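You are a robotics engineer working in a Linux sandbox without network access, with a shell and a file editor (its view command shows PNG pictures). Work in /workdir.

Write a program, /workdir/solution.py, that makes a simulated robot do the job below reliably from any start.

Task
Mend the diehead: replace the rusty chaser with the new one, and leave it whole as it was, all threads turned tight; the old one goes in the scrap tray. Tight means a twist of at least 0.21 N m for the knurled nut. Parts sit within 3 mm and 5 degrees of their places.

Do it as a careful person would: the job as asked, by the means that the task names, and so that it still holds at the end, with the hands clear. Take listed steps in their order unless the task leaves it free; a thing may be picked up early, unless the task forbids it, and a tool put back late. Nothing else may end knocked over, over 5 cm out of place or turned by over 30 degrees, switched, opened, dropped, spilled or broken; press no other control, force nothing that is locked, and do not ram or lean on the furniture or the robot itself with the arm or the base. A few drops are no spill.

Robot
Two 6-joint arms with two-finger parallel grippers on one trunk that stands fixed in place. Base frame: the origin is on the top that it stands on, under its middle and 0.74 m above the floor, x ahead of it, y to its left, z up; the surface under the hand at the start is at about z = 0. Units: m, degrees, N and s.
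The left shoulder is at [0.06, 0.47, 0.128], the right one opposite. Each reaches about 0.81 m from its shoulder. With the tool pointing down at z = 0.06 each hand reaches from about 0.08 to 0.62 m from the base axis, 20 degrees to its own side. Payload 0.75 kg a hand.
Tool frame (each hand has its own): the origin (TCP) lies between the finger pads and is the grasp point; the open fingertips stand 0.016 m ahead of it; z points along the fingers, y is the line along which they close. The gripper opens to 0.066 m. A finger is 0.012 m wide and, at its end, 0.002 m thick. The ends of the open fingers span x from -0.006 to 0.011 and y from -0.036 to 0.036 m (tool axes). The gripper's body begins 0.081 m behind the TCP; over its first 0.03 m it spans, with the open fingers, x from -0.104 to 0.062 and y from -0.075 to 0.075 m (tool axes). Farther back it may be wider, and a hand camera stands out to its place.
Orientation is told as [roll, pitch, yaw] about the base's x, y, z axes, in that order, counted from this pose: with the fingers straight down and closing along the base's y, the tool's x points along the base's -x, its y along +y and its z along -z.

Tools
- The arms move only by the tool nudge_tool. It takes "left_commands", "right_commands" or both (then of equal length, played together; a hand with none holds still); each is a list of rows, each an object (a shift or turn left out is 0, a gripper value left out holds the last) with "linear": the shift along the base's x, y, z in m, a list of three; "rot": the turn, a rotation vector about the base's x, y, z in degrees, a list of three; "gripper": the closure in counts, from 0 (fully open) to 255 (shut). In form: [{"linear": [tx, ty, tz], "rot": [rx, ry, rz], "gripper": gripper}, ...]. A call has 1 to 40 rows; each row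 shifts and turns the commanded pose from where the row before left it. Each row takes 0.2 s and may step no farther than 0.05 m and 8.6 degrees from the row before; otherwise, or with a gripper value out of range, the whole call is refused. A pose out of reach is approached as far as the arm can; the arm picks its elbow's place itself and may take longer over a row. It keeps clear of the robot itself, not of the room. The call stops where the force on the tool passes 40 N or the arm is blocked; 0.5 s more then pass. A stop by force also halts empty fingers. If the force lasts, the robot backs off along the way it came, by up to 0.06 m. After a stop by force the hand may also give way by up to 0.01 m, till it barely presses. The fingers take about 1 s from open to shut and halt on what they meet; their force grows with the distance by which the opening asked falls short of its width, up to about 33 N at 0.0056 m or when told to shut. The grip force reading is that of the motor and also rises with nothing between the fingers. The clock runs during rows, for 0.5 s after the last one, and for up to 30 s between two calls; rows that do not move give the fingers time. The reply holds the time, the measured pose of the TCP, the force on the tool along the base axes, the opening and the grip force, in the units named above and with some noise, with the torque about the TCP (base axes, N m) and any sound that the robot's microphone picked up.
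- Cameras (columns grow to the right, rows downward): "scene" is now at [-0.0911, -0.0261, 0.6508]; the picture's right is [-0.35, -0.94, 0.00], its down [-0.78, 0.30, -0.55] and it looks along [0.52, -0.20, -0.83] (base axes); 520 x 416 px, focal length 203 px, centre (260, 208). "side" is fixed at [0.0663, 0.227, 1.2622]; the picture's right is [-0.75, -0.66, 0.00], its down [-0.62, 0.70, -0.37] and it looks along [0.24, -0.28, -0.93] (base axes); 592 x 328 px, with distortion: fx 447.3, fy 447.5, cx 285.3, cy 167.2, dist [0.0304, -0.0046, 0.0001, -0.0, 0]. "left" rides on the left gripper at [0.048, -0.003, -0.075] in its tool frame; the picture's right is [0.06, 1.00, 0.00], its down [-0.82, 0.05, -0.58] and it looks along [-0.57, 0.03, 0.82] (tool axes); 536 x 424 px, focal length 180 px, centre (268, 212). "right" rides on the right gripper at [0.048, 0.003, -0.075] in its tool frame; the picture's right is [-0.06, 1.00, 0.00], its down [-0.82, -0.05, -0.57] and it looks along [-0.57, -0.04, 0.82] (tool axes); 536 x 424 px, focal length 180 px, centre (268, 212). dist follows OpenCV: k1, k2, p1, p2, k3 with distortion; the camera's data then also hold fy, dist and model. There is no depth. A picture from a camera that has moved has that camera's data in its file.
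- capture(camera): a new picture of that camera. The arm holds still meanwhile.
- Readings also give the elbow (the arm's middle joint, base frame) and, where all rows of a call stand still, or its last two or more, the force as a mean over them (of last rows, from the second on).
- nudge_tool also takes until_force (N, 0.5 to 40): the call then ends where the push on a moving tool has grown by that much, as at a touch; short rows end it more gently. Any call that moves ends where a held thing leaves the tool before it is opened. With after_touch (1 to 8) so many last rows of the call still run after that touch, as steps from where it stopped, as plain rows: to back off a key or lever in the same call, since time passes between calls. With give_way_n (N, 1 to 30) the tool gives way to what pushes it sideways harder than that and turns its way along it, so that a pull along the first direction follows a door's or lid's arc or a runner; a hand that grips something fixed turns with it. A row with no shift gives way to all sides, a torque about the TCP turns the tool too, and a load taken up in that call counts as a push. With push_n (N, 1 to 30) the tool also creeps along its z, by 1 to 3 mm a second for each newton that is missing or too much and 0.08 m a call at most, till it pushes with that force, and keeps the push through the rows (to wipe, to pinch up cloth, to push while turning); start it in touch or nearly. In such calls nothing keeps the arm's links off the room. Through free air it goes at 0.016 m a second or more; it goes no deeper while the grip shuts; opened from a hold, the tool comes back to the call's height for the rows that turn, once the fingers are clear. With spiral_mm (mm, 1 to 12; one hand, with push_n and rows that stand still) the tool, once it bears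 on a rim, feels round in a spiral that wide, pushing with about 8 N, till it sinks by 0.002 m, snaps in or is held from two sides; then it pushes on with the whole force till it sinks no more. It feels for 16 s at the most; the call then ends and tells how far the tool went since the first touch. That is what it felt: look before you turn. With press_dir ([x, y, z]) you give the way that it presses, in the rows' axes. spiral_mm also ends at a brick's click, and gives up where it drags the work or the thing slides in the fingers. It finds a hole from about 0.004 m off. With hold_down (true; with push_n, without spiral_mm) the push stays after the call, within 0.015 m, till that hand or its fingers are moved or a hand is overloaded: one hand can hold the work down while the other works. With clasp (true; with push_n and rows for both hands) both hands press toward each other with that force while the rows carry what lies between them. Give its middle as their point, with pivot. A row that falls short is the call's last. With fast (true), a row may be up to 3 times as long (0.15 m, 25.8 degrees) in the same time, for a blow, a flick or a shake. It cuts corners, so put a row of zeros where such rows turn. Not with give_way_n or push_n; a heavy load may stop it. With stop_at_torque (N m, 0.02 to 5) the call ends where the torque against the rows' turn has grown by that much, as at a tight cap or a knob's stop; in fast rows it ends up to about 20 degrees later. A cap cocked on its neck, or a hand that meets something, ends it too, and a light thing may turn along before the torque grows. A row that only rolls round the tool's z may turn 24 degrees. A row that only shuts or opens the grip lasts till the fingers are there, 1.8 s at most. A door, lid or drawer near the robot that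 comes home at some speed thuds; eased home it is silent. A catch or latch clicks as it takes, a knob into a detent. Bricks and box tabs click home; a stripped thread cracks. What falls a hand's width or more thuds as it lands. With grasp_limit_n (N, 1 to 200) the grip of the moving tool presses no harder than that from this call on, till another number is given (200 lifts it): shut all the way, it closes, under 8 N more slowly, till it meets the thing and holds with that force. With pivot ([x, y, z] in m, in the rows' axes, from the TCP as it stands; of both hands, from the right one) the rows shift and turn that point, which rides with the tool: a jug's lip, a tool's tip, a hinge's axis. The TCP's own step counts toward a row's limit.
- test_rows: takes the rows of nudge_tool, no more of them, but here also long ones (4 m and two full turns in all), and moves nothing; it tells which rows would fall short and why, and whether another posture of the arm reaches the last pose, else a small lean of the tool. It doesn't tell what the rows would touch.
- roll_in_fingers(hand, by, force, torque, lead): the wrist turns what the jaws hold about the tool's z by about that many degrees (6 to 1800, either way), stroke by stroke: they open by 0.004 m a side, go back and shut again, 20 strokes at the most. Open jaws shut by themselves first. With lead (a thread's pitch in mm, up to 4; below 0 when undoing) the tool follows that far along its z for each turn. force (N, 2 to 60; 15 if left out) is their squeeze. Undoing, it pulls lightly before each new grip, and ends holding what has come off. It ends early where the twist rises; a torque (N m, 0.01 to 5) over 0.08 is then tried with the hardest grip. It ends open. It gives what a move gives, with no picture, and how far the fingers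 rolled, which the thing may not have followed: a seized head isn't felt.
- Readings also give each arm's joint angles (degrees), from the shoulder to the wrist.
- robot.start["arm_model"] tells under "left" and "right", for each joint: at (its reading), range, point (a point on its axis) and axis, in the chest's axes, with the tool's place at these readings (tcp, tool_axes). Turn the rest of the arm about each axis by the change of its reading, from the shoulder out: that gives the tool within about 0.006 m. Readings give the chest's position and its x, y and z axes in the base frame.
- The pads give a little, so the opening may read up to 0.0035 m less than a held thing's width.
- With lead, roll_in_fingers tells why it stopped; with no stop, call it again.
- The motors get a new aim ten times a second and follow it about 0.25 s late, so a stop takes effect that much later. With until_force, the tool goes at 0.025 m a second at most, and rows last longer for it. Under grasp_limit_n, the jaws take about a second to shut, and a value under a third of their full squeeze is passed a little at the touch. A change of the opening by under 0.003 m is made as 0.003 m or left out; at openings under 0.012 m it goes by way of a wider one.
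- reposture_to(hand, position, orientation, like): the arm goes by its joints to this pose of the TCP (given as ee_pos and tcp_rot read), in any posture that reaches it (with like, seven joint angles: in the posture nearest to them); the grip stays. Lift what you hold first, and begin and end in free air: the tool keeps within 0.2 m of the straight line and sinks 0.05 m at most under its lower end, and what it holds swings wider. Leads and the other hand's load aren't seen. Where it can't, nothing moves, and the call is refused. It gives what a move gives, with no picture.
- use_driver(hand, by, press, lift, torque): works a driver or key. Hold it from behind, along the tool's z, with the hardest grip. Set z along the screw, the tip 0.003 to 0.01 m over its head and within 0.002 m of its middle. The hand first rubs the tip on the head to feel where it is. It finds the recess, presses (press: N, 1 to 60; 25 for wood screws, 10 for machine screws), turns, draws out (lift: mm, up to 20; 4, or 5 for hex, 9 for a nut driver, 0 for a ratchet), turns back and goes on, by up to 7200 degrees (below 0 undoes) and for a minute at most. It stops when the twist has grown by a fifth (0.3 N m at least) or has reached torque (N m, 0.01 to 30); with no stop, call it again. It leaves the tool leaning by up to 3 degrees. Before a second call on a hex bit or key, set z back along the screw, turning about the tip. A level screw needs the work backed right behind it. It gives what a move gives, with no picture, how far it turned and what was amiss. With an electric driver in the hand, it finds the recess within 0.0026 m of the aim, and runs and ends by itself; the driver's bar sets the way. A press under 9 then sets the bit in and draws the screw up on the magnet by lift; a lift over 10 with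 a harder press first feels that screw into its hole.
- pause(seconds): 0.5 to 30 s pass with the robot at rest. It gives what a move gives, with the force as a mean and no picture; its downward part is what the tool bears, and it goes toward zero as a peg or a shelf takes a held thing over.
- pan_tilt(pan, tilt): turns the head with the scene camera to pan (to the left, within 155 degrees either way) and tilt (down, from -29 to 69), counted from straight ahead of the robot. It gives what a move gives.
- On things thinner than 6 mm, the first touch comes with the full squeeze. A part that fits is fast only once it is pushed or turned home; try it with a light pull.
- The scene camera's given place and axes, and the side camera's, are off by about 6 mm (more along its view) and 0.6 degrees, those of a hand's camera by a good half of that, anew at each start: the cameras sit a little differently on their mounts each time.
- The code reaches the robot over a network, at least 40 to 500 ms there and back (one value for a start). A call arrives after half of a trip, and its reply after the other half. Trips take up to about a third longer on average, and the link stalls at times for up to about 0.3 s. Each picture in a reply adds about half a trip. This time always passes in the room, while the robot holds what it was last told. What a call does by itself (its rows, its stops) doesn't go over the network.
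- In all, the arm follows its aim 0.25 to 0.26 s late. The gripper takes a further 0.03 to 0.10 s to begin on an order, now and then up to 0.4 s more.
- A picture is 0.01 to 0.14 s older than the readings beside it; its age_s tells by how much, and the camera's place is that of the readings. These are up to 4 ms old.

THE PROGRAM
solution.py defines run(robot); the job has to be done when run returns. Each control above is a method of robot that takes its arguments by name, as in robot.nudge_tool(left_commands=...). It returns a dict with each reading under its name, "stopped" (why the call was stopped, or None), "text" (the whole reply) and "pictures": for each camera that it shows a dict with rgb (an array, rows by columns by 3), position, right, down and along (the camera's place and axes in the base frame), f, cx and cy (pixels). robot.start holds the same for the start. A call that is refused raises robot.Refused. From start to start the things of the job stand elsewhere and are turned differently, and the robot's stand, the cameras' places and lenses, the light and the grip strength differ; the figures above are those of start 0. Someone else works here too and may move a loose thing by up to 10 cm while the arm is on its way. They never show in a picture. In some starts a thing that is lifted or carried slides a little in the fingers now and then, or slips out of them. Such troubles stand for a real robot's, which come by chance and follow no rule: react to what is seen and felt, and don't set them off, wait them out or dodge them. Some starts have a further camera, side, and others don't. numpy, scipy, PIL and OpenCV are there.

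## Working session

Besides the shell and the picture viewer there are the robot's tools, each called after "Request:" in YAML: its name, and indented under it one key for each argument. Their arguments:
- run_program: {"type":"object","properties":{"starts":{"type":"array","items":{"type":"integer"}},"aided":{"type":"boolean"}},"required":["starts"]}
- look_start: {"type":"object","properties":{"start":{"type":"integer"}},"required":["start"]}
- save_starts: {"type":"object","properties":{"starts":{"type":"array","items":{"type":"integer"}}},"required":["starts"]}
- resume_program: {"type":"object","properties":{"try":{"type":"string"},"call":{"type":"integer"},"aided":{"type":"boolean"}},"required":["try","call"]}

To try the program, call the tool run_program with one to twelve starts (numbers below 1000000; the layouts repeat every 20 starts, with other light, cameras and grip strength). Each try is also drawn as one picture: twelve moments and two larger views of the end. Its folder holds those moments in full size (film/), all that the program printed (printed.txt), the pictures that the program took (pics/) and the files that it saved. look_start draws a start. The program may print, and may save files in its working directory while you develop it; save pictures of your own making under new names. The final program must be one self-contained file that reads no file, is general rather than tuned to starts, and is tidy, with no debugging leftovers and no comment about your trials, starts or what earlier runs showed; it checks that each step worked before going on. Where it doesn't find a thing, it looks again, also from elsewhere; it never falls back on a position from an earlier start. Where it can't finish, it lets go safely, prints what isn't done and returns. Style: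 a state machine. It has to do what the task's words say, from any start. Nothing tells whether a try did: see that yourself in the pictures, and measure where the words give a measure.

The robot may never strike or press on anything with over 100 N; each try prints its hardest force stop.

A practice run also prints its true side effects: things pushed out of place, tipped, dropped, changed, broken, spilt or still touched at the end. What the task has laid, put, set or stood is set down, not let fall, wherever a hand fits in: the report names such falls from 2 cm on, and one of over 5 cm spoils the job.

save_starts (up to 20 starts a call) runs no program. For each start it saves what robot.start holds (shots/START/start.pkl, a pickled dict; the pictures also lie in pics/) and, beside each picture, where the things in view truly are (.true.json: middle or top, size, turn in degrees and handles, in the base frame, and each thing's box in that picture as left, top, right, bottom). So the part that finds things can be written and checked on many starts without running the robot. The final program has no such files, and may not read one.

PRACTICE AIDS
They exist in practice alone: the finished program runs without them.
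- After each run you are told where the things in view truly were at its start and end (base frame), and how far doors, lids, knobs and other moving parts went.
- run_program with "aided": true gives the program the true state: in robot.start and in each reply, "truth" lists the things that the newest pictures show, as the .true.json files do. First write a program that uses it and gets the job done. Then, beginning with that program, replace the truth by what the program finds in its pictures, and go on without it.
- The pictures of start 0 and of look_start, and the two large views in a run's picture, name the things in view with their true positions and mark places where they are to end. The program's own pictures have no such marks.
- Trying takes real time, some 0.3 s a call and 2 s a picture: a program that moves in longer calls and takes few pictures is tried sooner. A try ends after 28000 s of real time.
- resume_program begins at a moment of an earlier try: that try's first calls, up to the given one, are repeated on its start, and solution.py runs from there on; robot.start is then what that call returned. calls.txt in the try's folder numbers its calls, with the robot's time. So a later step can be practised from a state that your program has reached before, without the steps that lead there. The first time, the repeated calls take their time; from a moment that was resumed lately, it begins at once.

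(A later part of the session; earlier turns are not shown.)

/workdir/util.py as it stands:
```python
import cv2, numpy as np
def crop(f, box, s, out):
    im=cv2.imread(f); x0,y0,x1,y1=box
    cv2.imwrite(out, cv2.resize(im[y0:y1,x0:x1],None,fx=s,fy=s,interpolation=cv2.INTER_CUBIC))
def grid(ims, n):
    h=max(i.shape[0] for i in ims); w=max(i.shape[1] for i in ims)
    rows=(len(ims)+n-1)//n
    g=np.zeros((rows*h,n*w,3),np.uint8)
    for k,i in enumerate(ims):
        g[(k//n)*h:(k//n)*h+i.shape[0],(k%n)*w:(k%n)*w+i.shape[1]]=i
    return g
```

View /workdir/v/a.png

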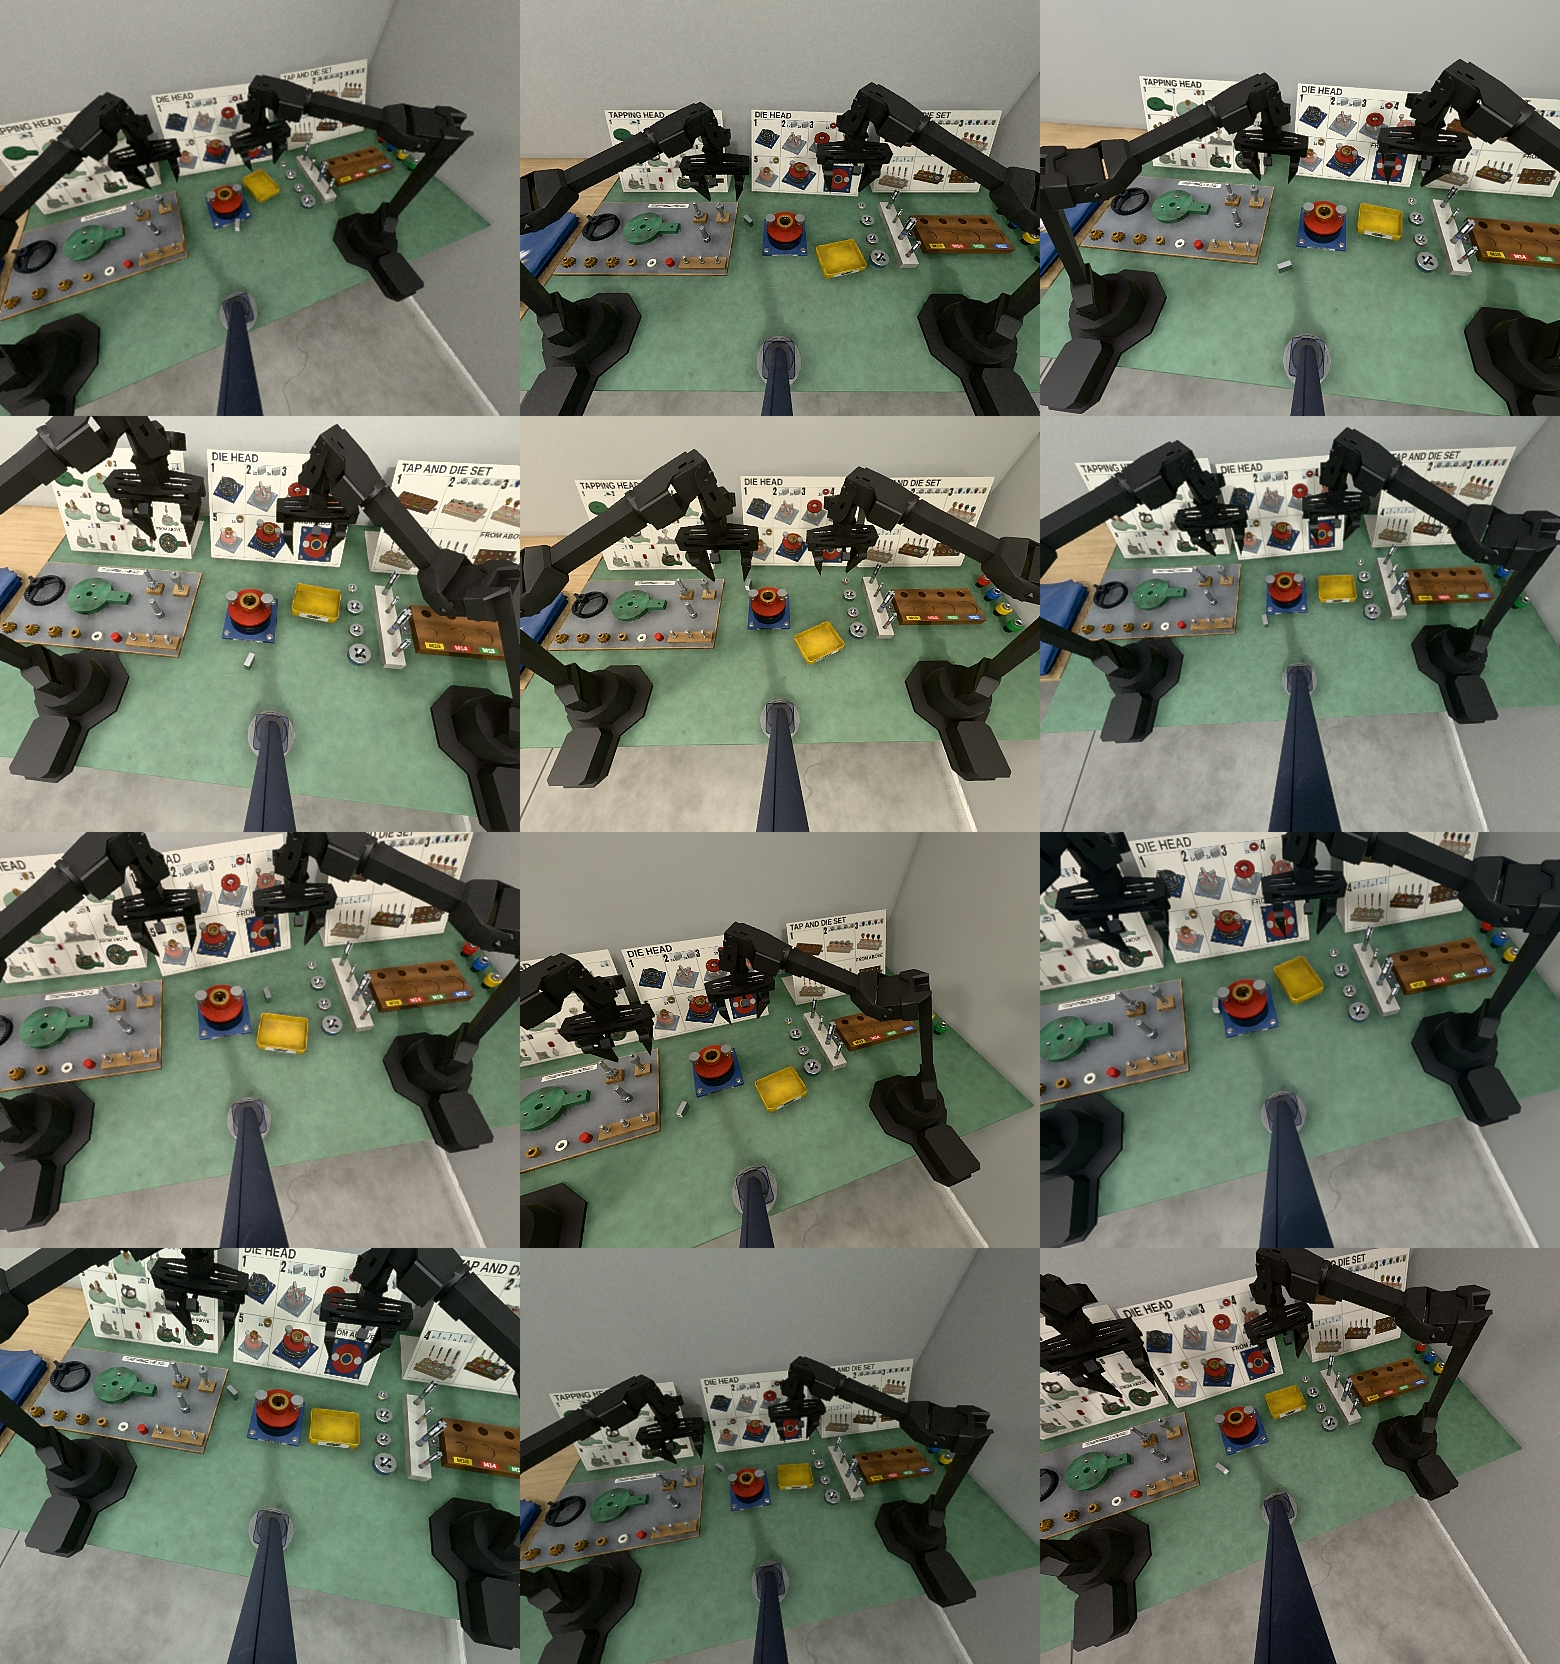

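View /workdir/v/b.png

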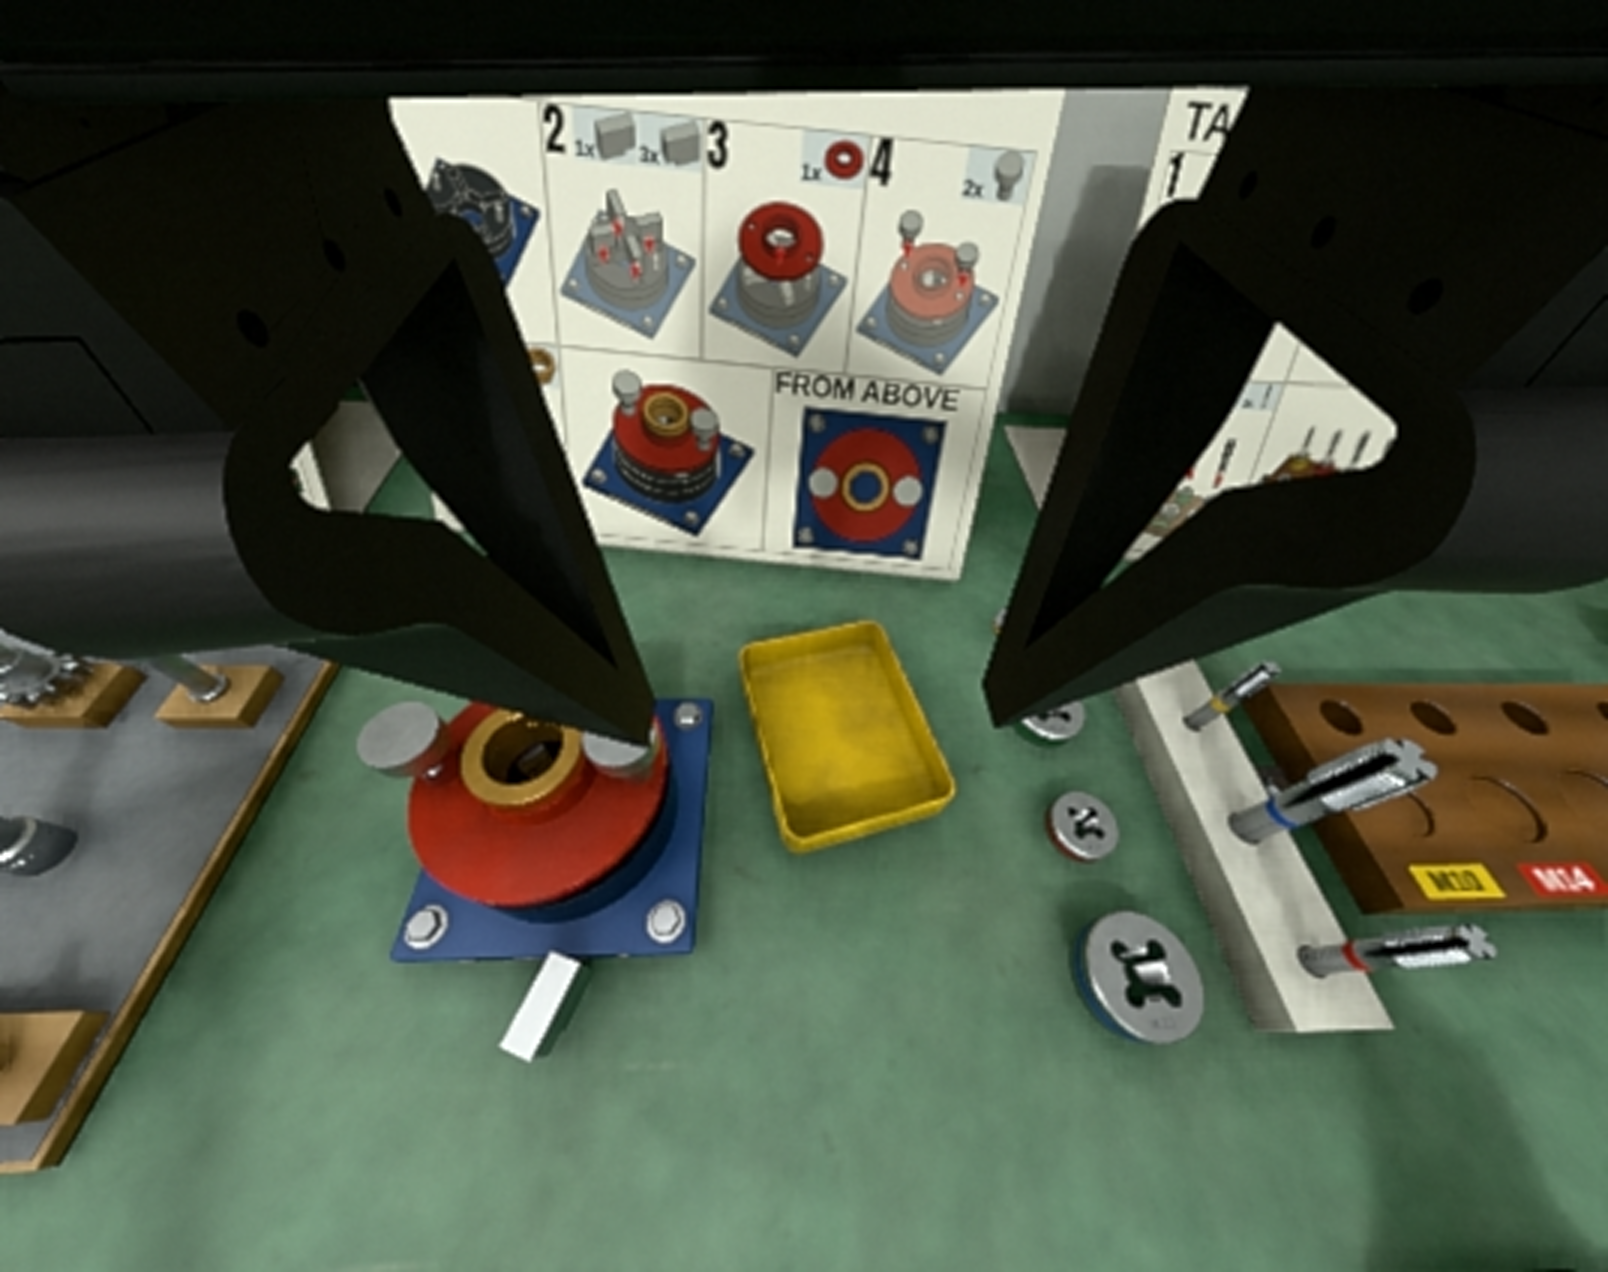

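View /workdir/v/c.png

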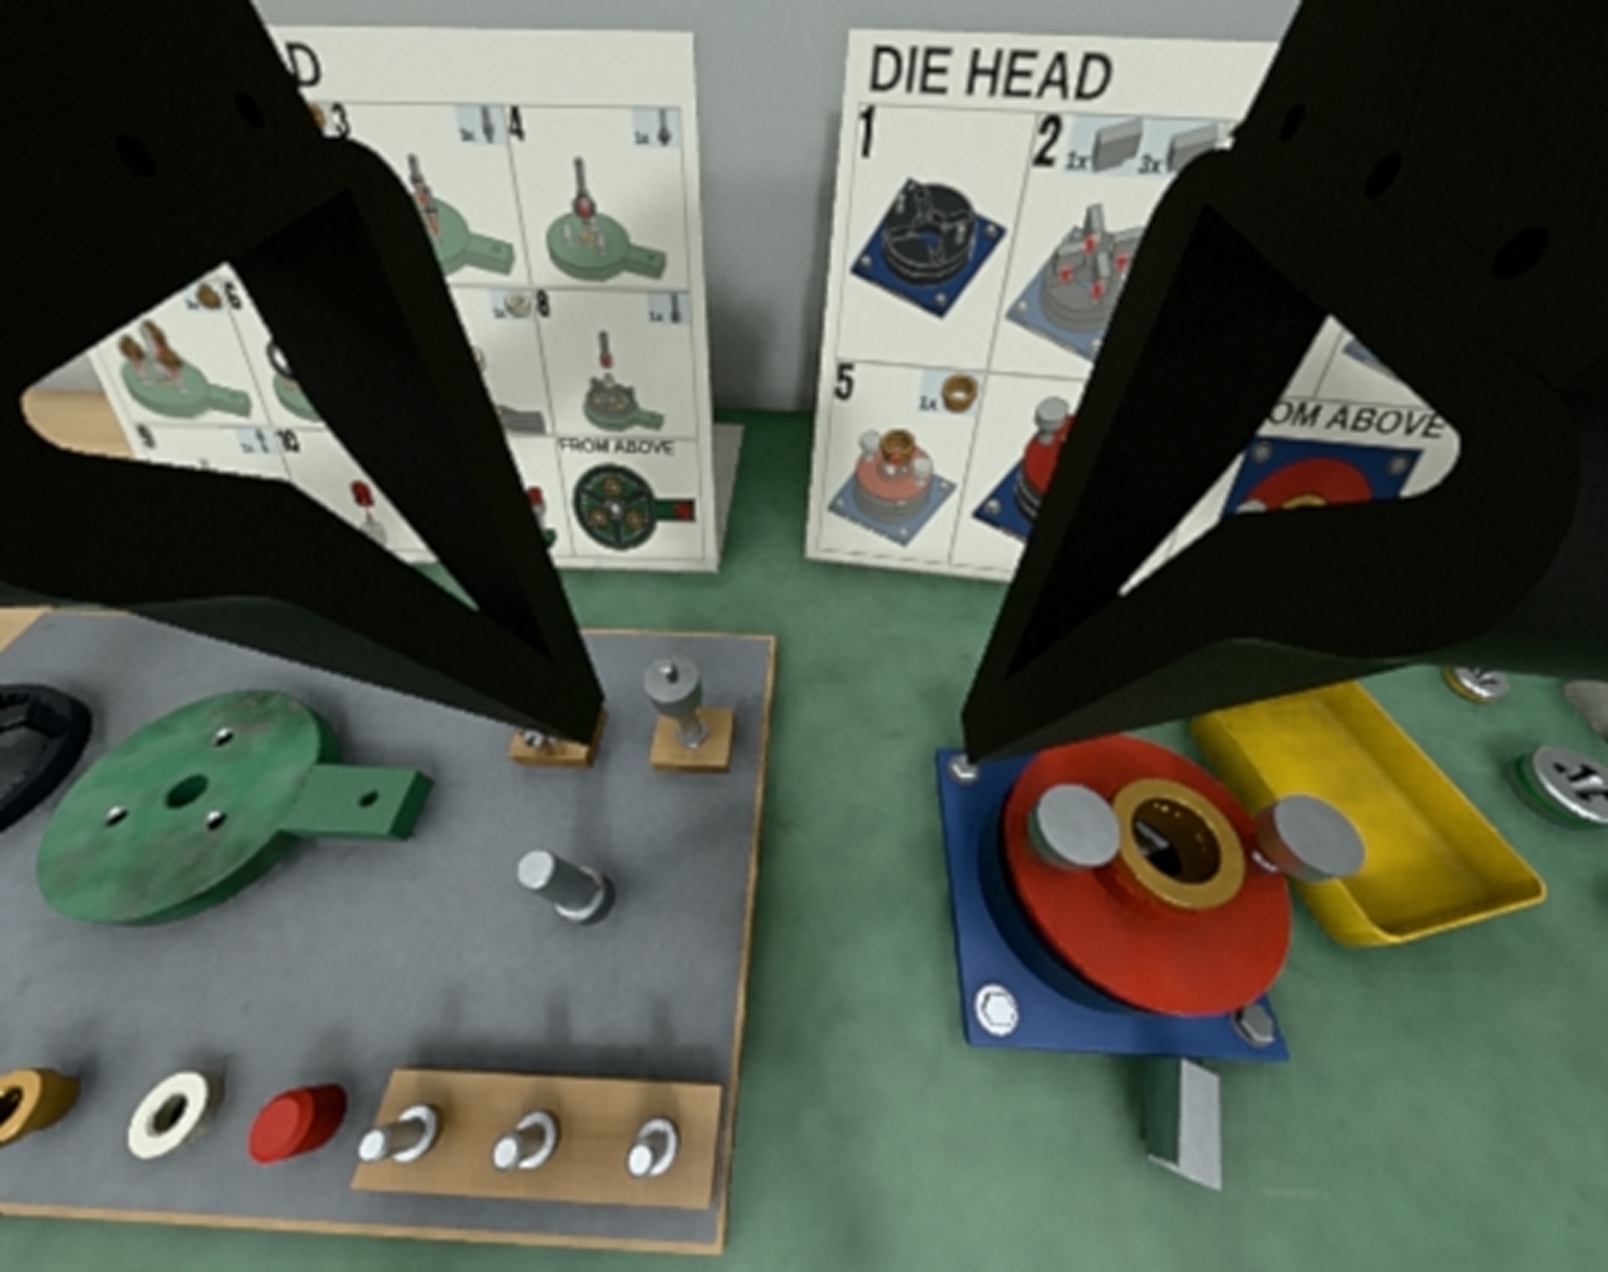

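```bash
cd /workdir; cat > solution.py <<'E'
import numpy as np, pickle, os, time
from scipy.spatial.transform import Rotation as Rot
R0=np.diag([-1.,1,-1])
def pose(r,h):
    return np.array(r[h+'_ee_pos']), Rot.from_euler('xyz',r[h+'_tcp_rot'],degrees=True).as_matrix()@R0
def run(robot):
    print(os.getcwd(), [a for a in dir(robot) if not a.startswith('_')])
    log=[]
    st={'r':robot.start}
    def go(h,p,rpy,g=None):
        p0,Ra=pose(st['r'],h)
        Rb=Rot.from_euler('xyz',rpy,degrees=True).as_matrix()@R0
        rv=Rot.from_matrix(Rb@Ra.T).as_rotvec(degrees=True)
        d=np.array(p)-p0
        n=int(max(np.linalg.norm(d)/0.025,np.linalg.norm(rv)/6,1))+1
        rows=[dict(linear=list(d/n),rot=list(rv/n)) for _ in range(n)]
        if g is not None:
            for x in rows: x['gripper']=g
        t=time.time()
        r=robot.nudge_tool(**{h+'_commands':rows}); st['r']=r
        print('GO',p,rpy,n,time.time()-t,list(r['pictures']));print(r['text'])
        log.append(r)
        return r
    def cap(h):
        t=time.time()
        r=robot.capture(camera=h); log.append(r); print('CAP',time.time()-t, list(r.keys()));print(r['text'])
    go('left',[0.25,0.25,0.25],[0,0,0])
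    go('right',[0.357,-0.067,0.2],[0,0,0]); cap('right')
    go('right',[0.357,-0.067,0.14],[0,0,0]); cap('right')
    go('right',[0.357,-0.112,0.13],[0,0,0]); cap('right')
    go('right',[0.30,-0.067,0.14],[0,0,0]); cap('right')
    go('right',[0.30,-0.067,0.14],[0,-30,0]); cap('right')
    go('right',[0.44,-0.067,0.2],[0,-30,0]); cap('right')
    pickle.dump(log,open('log.pkl','wb'))
E
```

```text
(no output)
```

Request:
run_program:
  starts: [0]
  aided: true

```text
start 0: the program ran to its end; ended at 13 s after 13 calls; force stops 0; side effects: none; picture: runs/002_start0/film.png
truly, at the start (base frame, m): chaser middle [0.381, -0.091, 0.045], turned -45.0 degrees; chaser middle [0.381, -0.043, 0.045], turned 45.0 degrees; new chaser middle [0.265, -0.078, 0.015], turned -21.0 degrees; die head cover middle [0.357, -0.067, 0.07], turned -90.0 degrees; pipe guide middle [0.357, -0.067, 0.077], turned -90.0 degrees; knurled nut middle [0.357, -0.022, 0.086], turned -90.0 degrees; knurled nut middle [0.357, -0.112, 0.086], turned -90.0 degrees; scrap tray top [0.405, -0.219, 0.004], turned 15.0 degrees; stop rod middle [0.424, 0.15, 0.059], turned -90.0 degrees; taper shank middle [0.337, 0.19, 0.047], turned -90.0 degrees; planet pin middle [0.25, 0.135, 0.036], turned -90.0 degrees; planet pin middle [0.25, 0.182, 0.036], turned -90.0 degrees; sun gear spindle middle [0.424, 0.23, 0.058], turned -90.0 degrees; scrap tray middle [0.405, -0.219, 0.015], turned 15.0 degrees; planet pin middle [0.25, 0.229, 0.036], turned -90.0 degrees; blue banded die middle [0.27, -0.36, 0.011], turned -90.0 degrees
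truly, at the end (base frame, m): chaser middle [0.381, -0.091, 0.045], turned -45.0 degrees; new chaser middle [0.265, -0.078, 0.015], turned -21.0 degrees; die head cover middle [0.357, -0.067, 0.07], turned -90.0 degrees; pipe guide middle [0.357, -0.067, 0.077], turned -90.0 degrees; knurled nut middle [0.357, -0.022, 0.086], turned -90.0 degrees; knurled nut middle [0.357, -0.112, 0.086], turned -90.0 degrees; scrap tray top [0.405, -0.219, 0.004], turned 15.0 degrees; planet pin middle [0.25, 0.229, 0.036], turned -90.0 degrees; planet pin middle [0.25, 0.182, 0.036], turned -90.0 degrees; rod buffer middle [0.25, 0.282, 0.023], turned -90.0 degrees; taper shank middle [0.337, 0.19, 0.047], turned -90.0 degrees; planet pin middle [0.25, 0.135, 0.036], turned -90.0 degrees; die head leaflet middle [0.66, -0.129, 0.133], turned -96.0 degrees; scrap tray middle [0.405, -0.219, 0.015], turned 15.0 degrees; thrust collar middle [0.25, 0.338, 0.016], turned -90.0 degrees; stop rod middle [0.424, 0.15, 0.059], turned -90.0 degrees
r_force: 0.0
left_joint angles: [49.1, -12.6, 0.0, 98.9, 0.1, 93.6, 49.2]
left_elbow: [0.0549, 0.475, 0.4339]
right_ee_pos: [0.2987, -0.0679, 0.1372]
right_tcp_rot: [-0.4, -0.3, 0.4]
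right_contact_force: [0.2, -0.2, -1.5]
right_moment: [0.08, -0.03, 0.01]
right_width: 0.066
right_gripper_force: 0.0
right_joint angles: [59.5, 22.9, 0.0, 75.6, -0.4, 81.7, 59.1]
right_elbow: [0.1469, -0.322, 0.381]
right joints allow a turn about the tool's z of: [110.0, -230.0]
chest position: [0.0001, 0.0, 0.1278]
chest axes: [[1.0, 0.0, 0.0], [0.0, 1.0, 0.0], [0.0, 0.0, 1.0]]
head pan, tilt: [-20.7, 56.5]
CAP 0.43021488189697266 ['stopped', 'text', 'taken', 'truth', 'pictures']
taken
GO [0.3, -0.067, 0.14] [0, -30, 0] 5 0.8475825786590576 []
t: 10.5
left_ee_pos: [0.2515, 0.2491, 0.253]
left_tcp_rot: [-0.1, 0.0, 0.2]
left_contact_force: [2.7, -3.3, 1.4]
left_moment: [-0.01, -0.02, 0.01]
left_width: 0.066
left_gripper_force: 0.0
left_joint angles: [49.1, -12.6, 0.0, 98.9, 0.1, 93.6, 49.2]
left_elbow: [0.0549, 0.475, 0.4339]
right_ee_pos: [0.3003, -0.0655, 0.142]
right_tcp_rot: [0.3, -29.9, 0.6]
right_contact_force: [1.5, 3.7, -0.1]
right_moment: [-0.05, 0.04, -0.01]
right_width: 0.066
right_gripper_force: 0.0
right_joint angles: [70.7, 15.8, 0.0, 90.7, -30.8, 65.6, 81.0]
right_elbow: [0.1058, -0.3389, 0.401]
right joints allow a turn about the tool's z of: [90.0, -250.0]
chest position: [0.0001, 0.0, 0.1278]
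chest axes: [[1.0, 0.0, 0.0], [0.0, 1.0, 0.0], [0.0, 0.0, 1.0]]
head pan, tilt: [-20.7, 56.5]
CAP 0.4426906108856201 ['stopped', 'text', 'taken', 'truth', 'pictures']
taken
GO [0.44, -0.067, 0.2] [0, -30, 0] 7 1.027724266052246 []
t: 12.8
left_ee_pos: [0.2515, 0.2491, 0.253]
left_tcp_rot: [-0.1, 0.0, 0.2]
left_contact_force: [2.5, -2.5, 1.4]
left_moment: [-0.03, -0.02, -0.01]
left_width: 0.066
left_gripper_force: 0.0
left_joint angles: [49.1, -12.6, 0.0, 98.9, 0.1, 93.6, 49.2]
left_elbow: [0.0549, 0.475, 0.4339]
right_ee_pos: [0.4397, -0.0685, 0.2053]
right_tcp_rot: [0.7, -30.7, -0.5]
right_contact_force: [-2.7, -4.9, -1.3]
right_moment: [0.02, -0.08, 0.02]
right_width: 0.066
right_gripper_force: 0.0
right_joint angles: [55.2, 26.5, 0.0, 62.1, -25.5, 73.9, 58.8]
right_elbow: [0.1671, -0.316, 0.3701]
right joints allow a turn about the tool's z of: [110.0, -230.0]
chest position: [0.0001, 0.0, 0.1278]
chest axes: [[1.0, 0.0, 0.0], [0.0, 1.0, 0.0], [0.0, 0.0, 1.0]]
head pan, tilt: [-20.7, 56.5]
CAP 0.4106769561767578 ['stopped', 'text', 'taken', 'truth', 'pictures']
taken
```

```bash
cd /workdir; ls -R runs/002_start0; cat runs/002_start0/calls.txt; grep -v '^left\|^chest\|^head' runs/002_start0/printed.txt | head -90
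```

```text
runs/002_start0:
calls.txt
film
film.png
log.pkl
pics
printed.txt
solution.py

runs/002_start0/film:
00_0s.png
01_0s.png
02_6s.png
03_6s.png
04_6s.png
05_6s.png
06_11s.png
07_11s.png
08_11s.png
09_11s.png
10_13s.png
11_13s.png

runs/002_start0/pics:
000_left.json
000_left.png
000_right.json
000_right.png
000_scene.json
000_scene.png
000_side.json
000_side.png
003_right.json
003_right.png
006_right.json
006_right.png
008_right.json
008_right.png
010_right.json
010_right.png
012_right.json
012_right.png
015_right.json
015_right.png
1 2.2 s nudge_tool
2 4.1 s nudge_tool
3 4.3 s capture
4 5.6 s nudge_tool
5 5.8 s capture
6 7.0 s nudge_tool
7 7.2 s capture
8 8.5 s nudge_tool
9 8.7 s capture
10 10.5 s nudge_tool
11 10.7 s capture
12 12.8 s nudge_tool
13 13.0 s capture
/workdir/runs/002_start0 ['Refused', 'start']
GO [0.25, 0.25, 0.25] [0, 0, 0] 8 1.0918784141540527 []
t: 2.2
right_ee_pos: [0.3014, -0.1819, 0.2423]
right_tcp_rot: [-0.5, 0.7, 0.3]
right_contact_force: [0.8, 0.8, 1.1]
right_moment: [-0.04, 0.08, 0.0]
right_width: 0.066
right_gripper_force: 0.2
right_joint angles: [49.9, 3.8, 0.0, 82.6, 0.2, 94.5, 49.6]
right_elbow: [0.1112, -0.4088, 0.4231]
GO [0.357, -0.067, 0.2] [0, 0, 0] 6 0.8654553890228271 []
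t: 4.1
right_ee_pos: [0.3566, -0.0704, 0.1973]
right_tcp_rot: [-0.1, 0.3, 0.3]
right_contact_force: [-3.8, -4.2, -1.9]
right_moment: [0.04, -0.02, 0.02]
right_width: 0.066
right_gripper_force: 0.1
right_joint angles: [53.4, 29.8, 0.0, 52.8, 0.2, 97.7, 53.0]
right_elbow: [0.1803, -0.309, 0.3589]
right joints allow a turn about the tool's z of: [120.0, -220.0]
CAP 0.4166843891143799 ['stopped', 'text', 'taken', 'truth', 'pictures']
taken
GO [0.357, -0.067, 0.14] [0, 0, 0] 3 0.6434035301208496 []
t: 5.6
right_ee_pos: [0.357, -0.0661, 0.1437]
right_tcp_rot: [0.0, 0.1, -0.2]
right_contact_force: [1.4, 2.0, 0.4]
right_moment: [-0.04, 0.08, 0.01]
right_width: 0.066
right_gripper_force: 0.1
right_joint angles: [53.6, 30.1, 0.0, 62.6, 0.1, 87.4, 53.7]
right_elbow: [0.1801, -0.3071, 0.3581]
right joints allow a turn about the tool's z of: [120.0, -230.0]
CAP 0.48389196395874023 ['stopped', 'text', 'taken', 'truth', 'pictures']
taken
GO [0.357, -0.112, 0.13] [0, 0, 0] 2 0.5771512985229492 []
t: 7.0
right_ee_pos: [0.3578, -0.1107, 0.1212]
right_tcp_rot: [-0.8, 0.3, -0.4]
right_contact_force: [3.6, 4.8, -0.3]
right_moment: [-0.04, 0.1, 0.0]
right_width: 0.066
right_gripper_force: 0.1
right_joint angles: [50.5, 23.7, 0.0, 77.4, -0.2, 79.8, 50.8]
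right_elbow: [0.1722, -0.3351, 0.379]
right joints allow a turn about the tool's z of: [120.0, -220.0]
CAP 0.38805270195007324 ['stopped', 'text', 'taken', 'truth', 'pictures']
taken
GO [0.3, -0.067, 0.14] [0, 0, 0] 3 0.6921546459197998 []
t: 8.5
right_ee_pos: [0.2987, -0.0679, 0.1372]
right_tcp_rot: [-0.4, -0.3, 0.4]
right_contact_force: [0.2, -0.2, -1.5]
right_moment: [0.08, -0.03, 0.01]
right_width: 0.066
right_gripper_force: 0.0
right_joint angles: [59.5, 22.9, 0.0, 75.6, -0.4, 81.7, 59.1]
right_elbow: [0.1469, -0.322, 0.381]
right joints allow a turn about the tool's z of: [110.0, -230.0]
CAP 0.43021488189697266 ['stopped', 'text', 'taken', 'truth', 'pictures']
taken
GO [0.3, -0.067, 0.14] [0, -30, 0] 5 0.8475825786590576 []
t: 10.5
right_ee_pos: [0.3003, -0.0655, 0.142]
right_tcp_rot: [0.3, -29.9, 0.6]
right_contact_force: [1.5, 3.7, -0.1]
right_moment: [-0.05, 0.04, -0.01]
right_width: 0.066
right_gripper_force: 0.0
right_joint angles: [70.7, 15.8, 0.0, 90.7, -30.8, 65.6, 81.0]
right_elbow: [0.1058, -0.3389, 0.401]
right joints allow a turn about the tool's z of: [90.0, -250.0]
CAP 0.4426906108856201 ['stopped', 'text', 'taken', 'truth', 'pictures']
taken
GO [0.44, -0.067, 0.2] [0, -30, 0] 7 1.027724266052246 []
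t: 12.8
right_ee_pos: [0.4397, -0.0685, 0.2053]
right_tcp_rot: [0.7, -30.7, -0.5]
right_contact_force: [-2.7, -4.9, -1.3]
right_moment: [0.02, -0.08, 0.02]
right_width: 0.066
right_gripper_force: 0.0
right_joint angles: [55.2, 26.5, 0.0, 62.1, -25.5, 73.9, 58.8]
right_elbow: [0.1671, -0.316, 0.3701]
right joints allow a turn about the tool's z of: [110.0, -230.0]
CAP 0.4106769561767578 ['stopped', 'text', 'taken', 'truth', 'pictures']
taken
```

View /workdir/runs/002_start0/film.png

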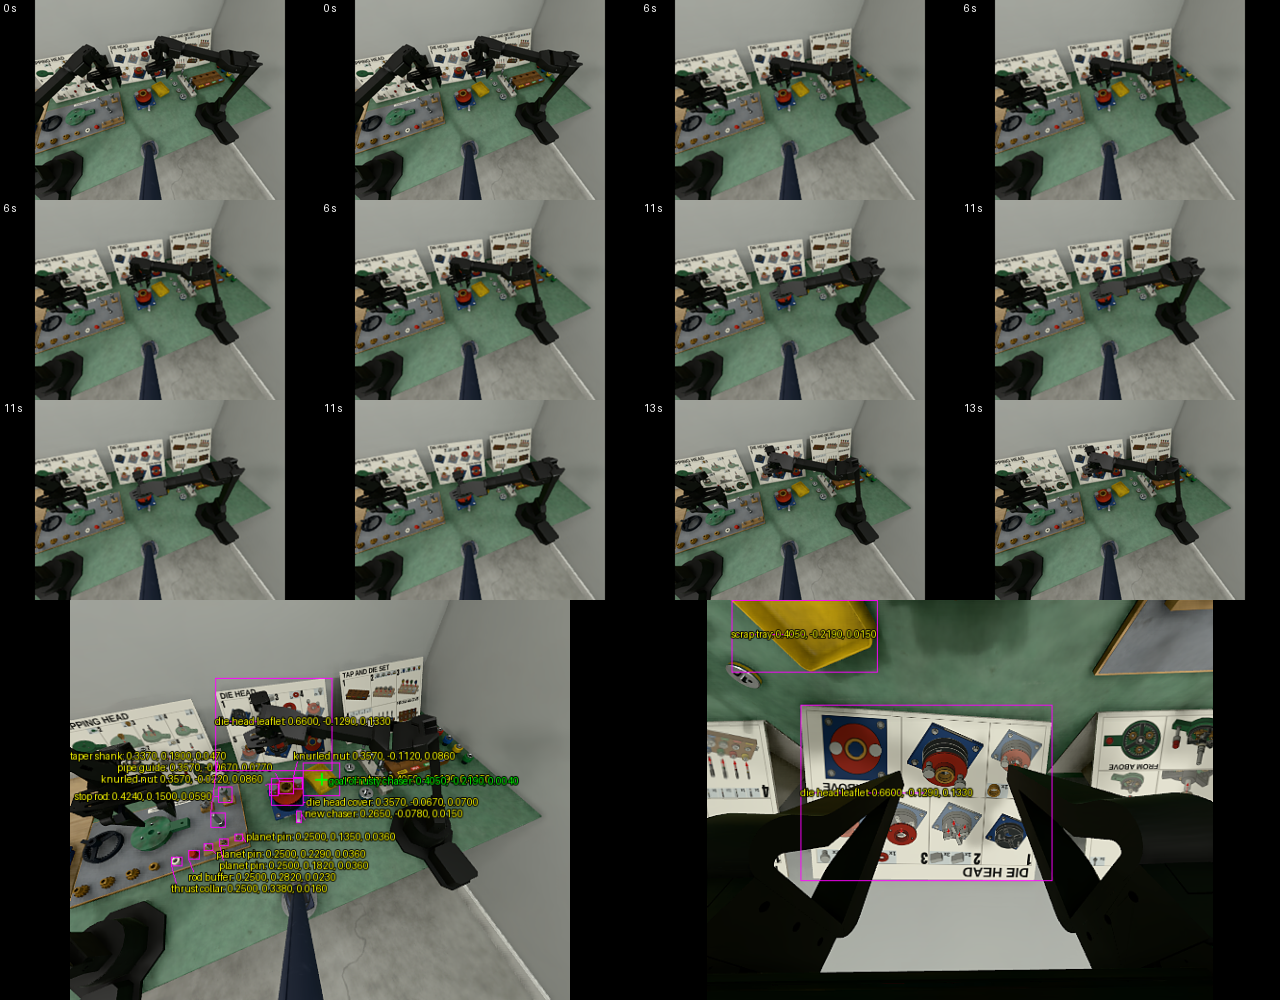

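```bash
cd /workdir; python3 -c "
from util import *
ims=[cv2.resize(cv2.imread(f'runs/002_start0/pics/{k:03d}_right.png')[::-1,::-1],None,fx=1.5,fy=1.5,interpolation=cv2.INTER_CUBIC) for k in (3,6,8,10,12)]
im=cv2.imread('runs/002_start0/pics/015_right.png')[::-1,::-1]
ims.append(cv2.resize(im[120:330,160:428],None,fx=3,fy=3,interpolation=cv2.INTER_CUBIC))
cv2.imwrite('v/a.png',grid(ims,2))
"
```

```text
(no output)
```

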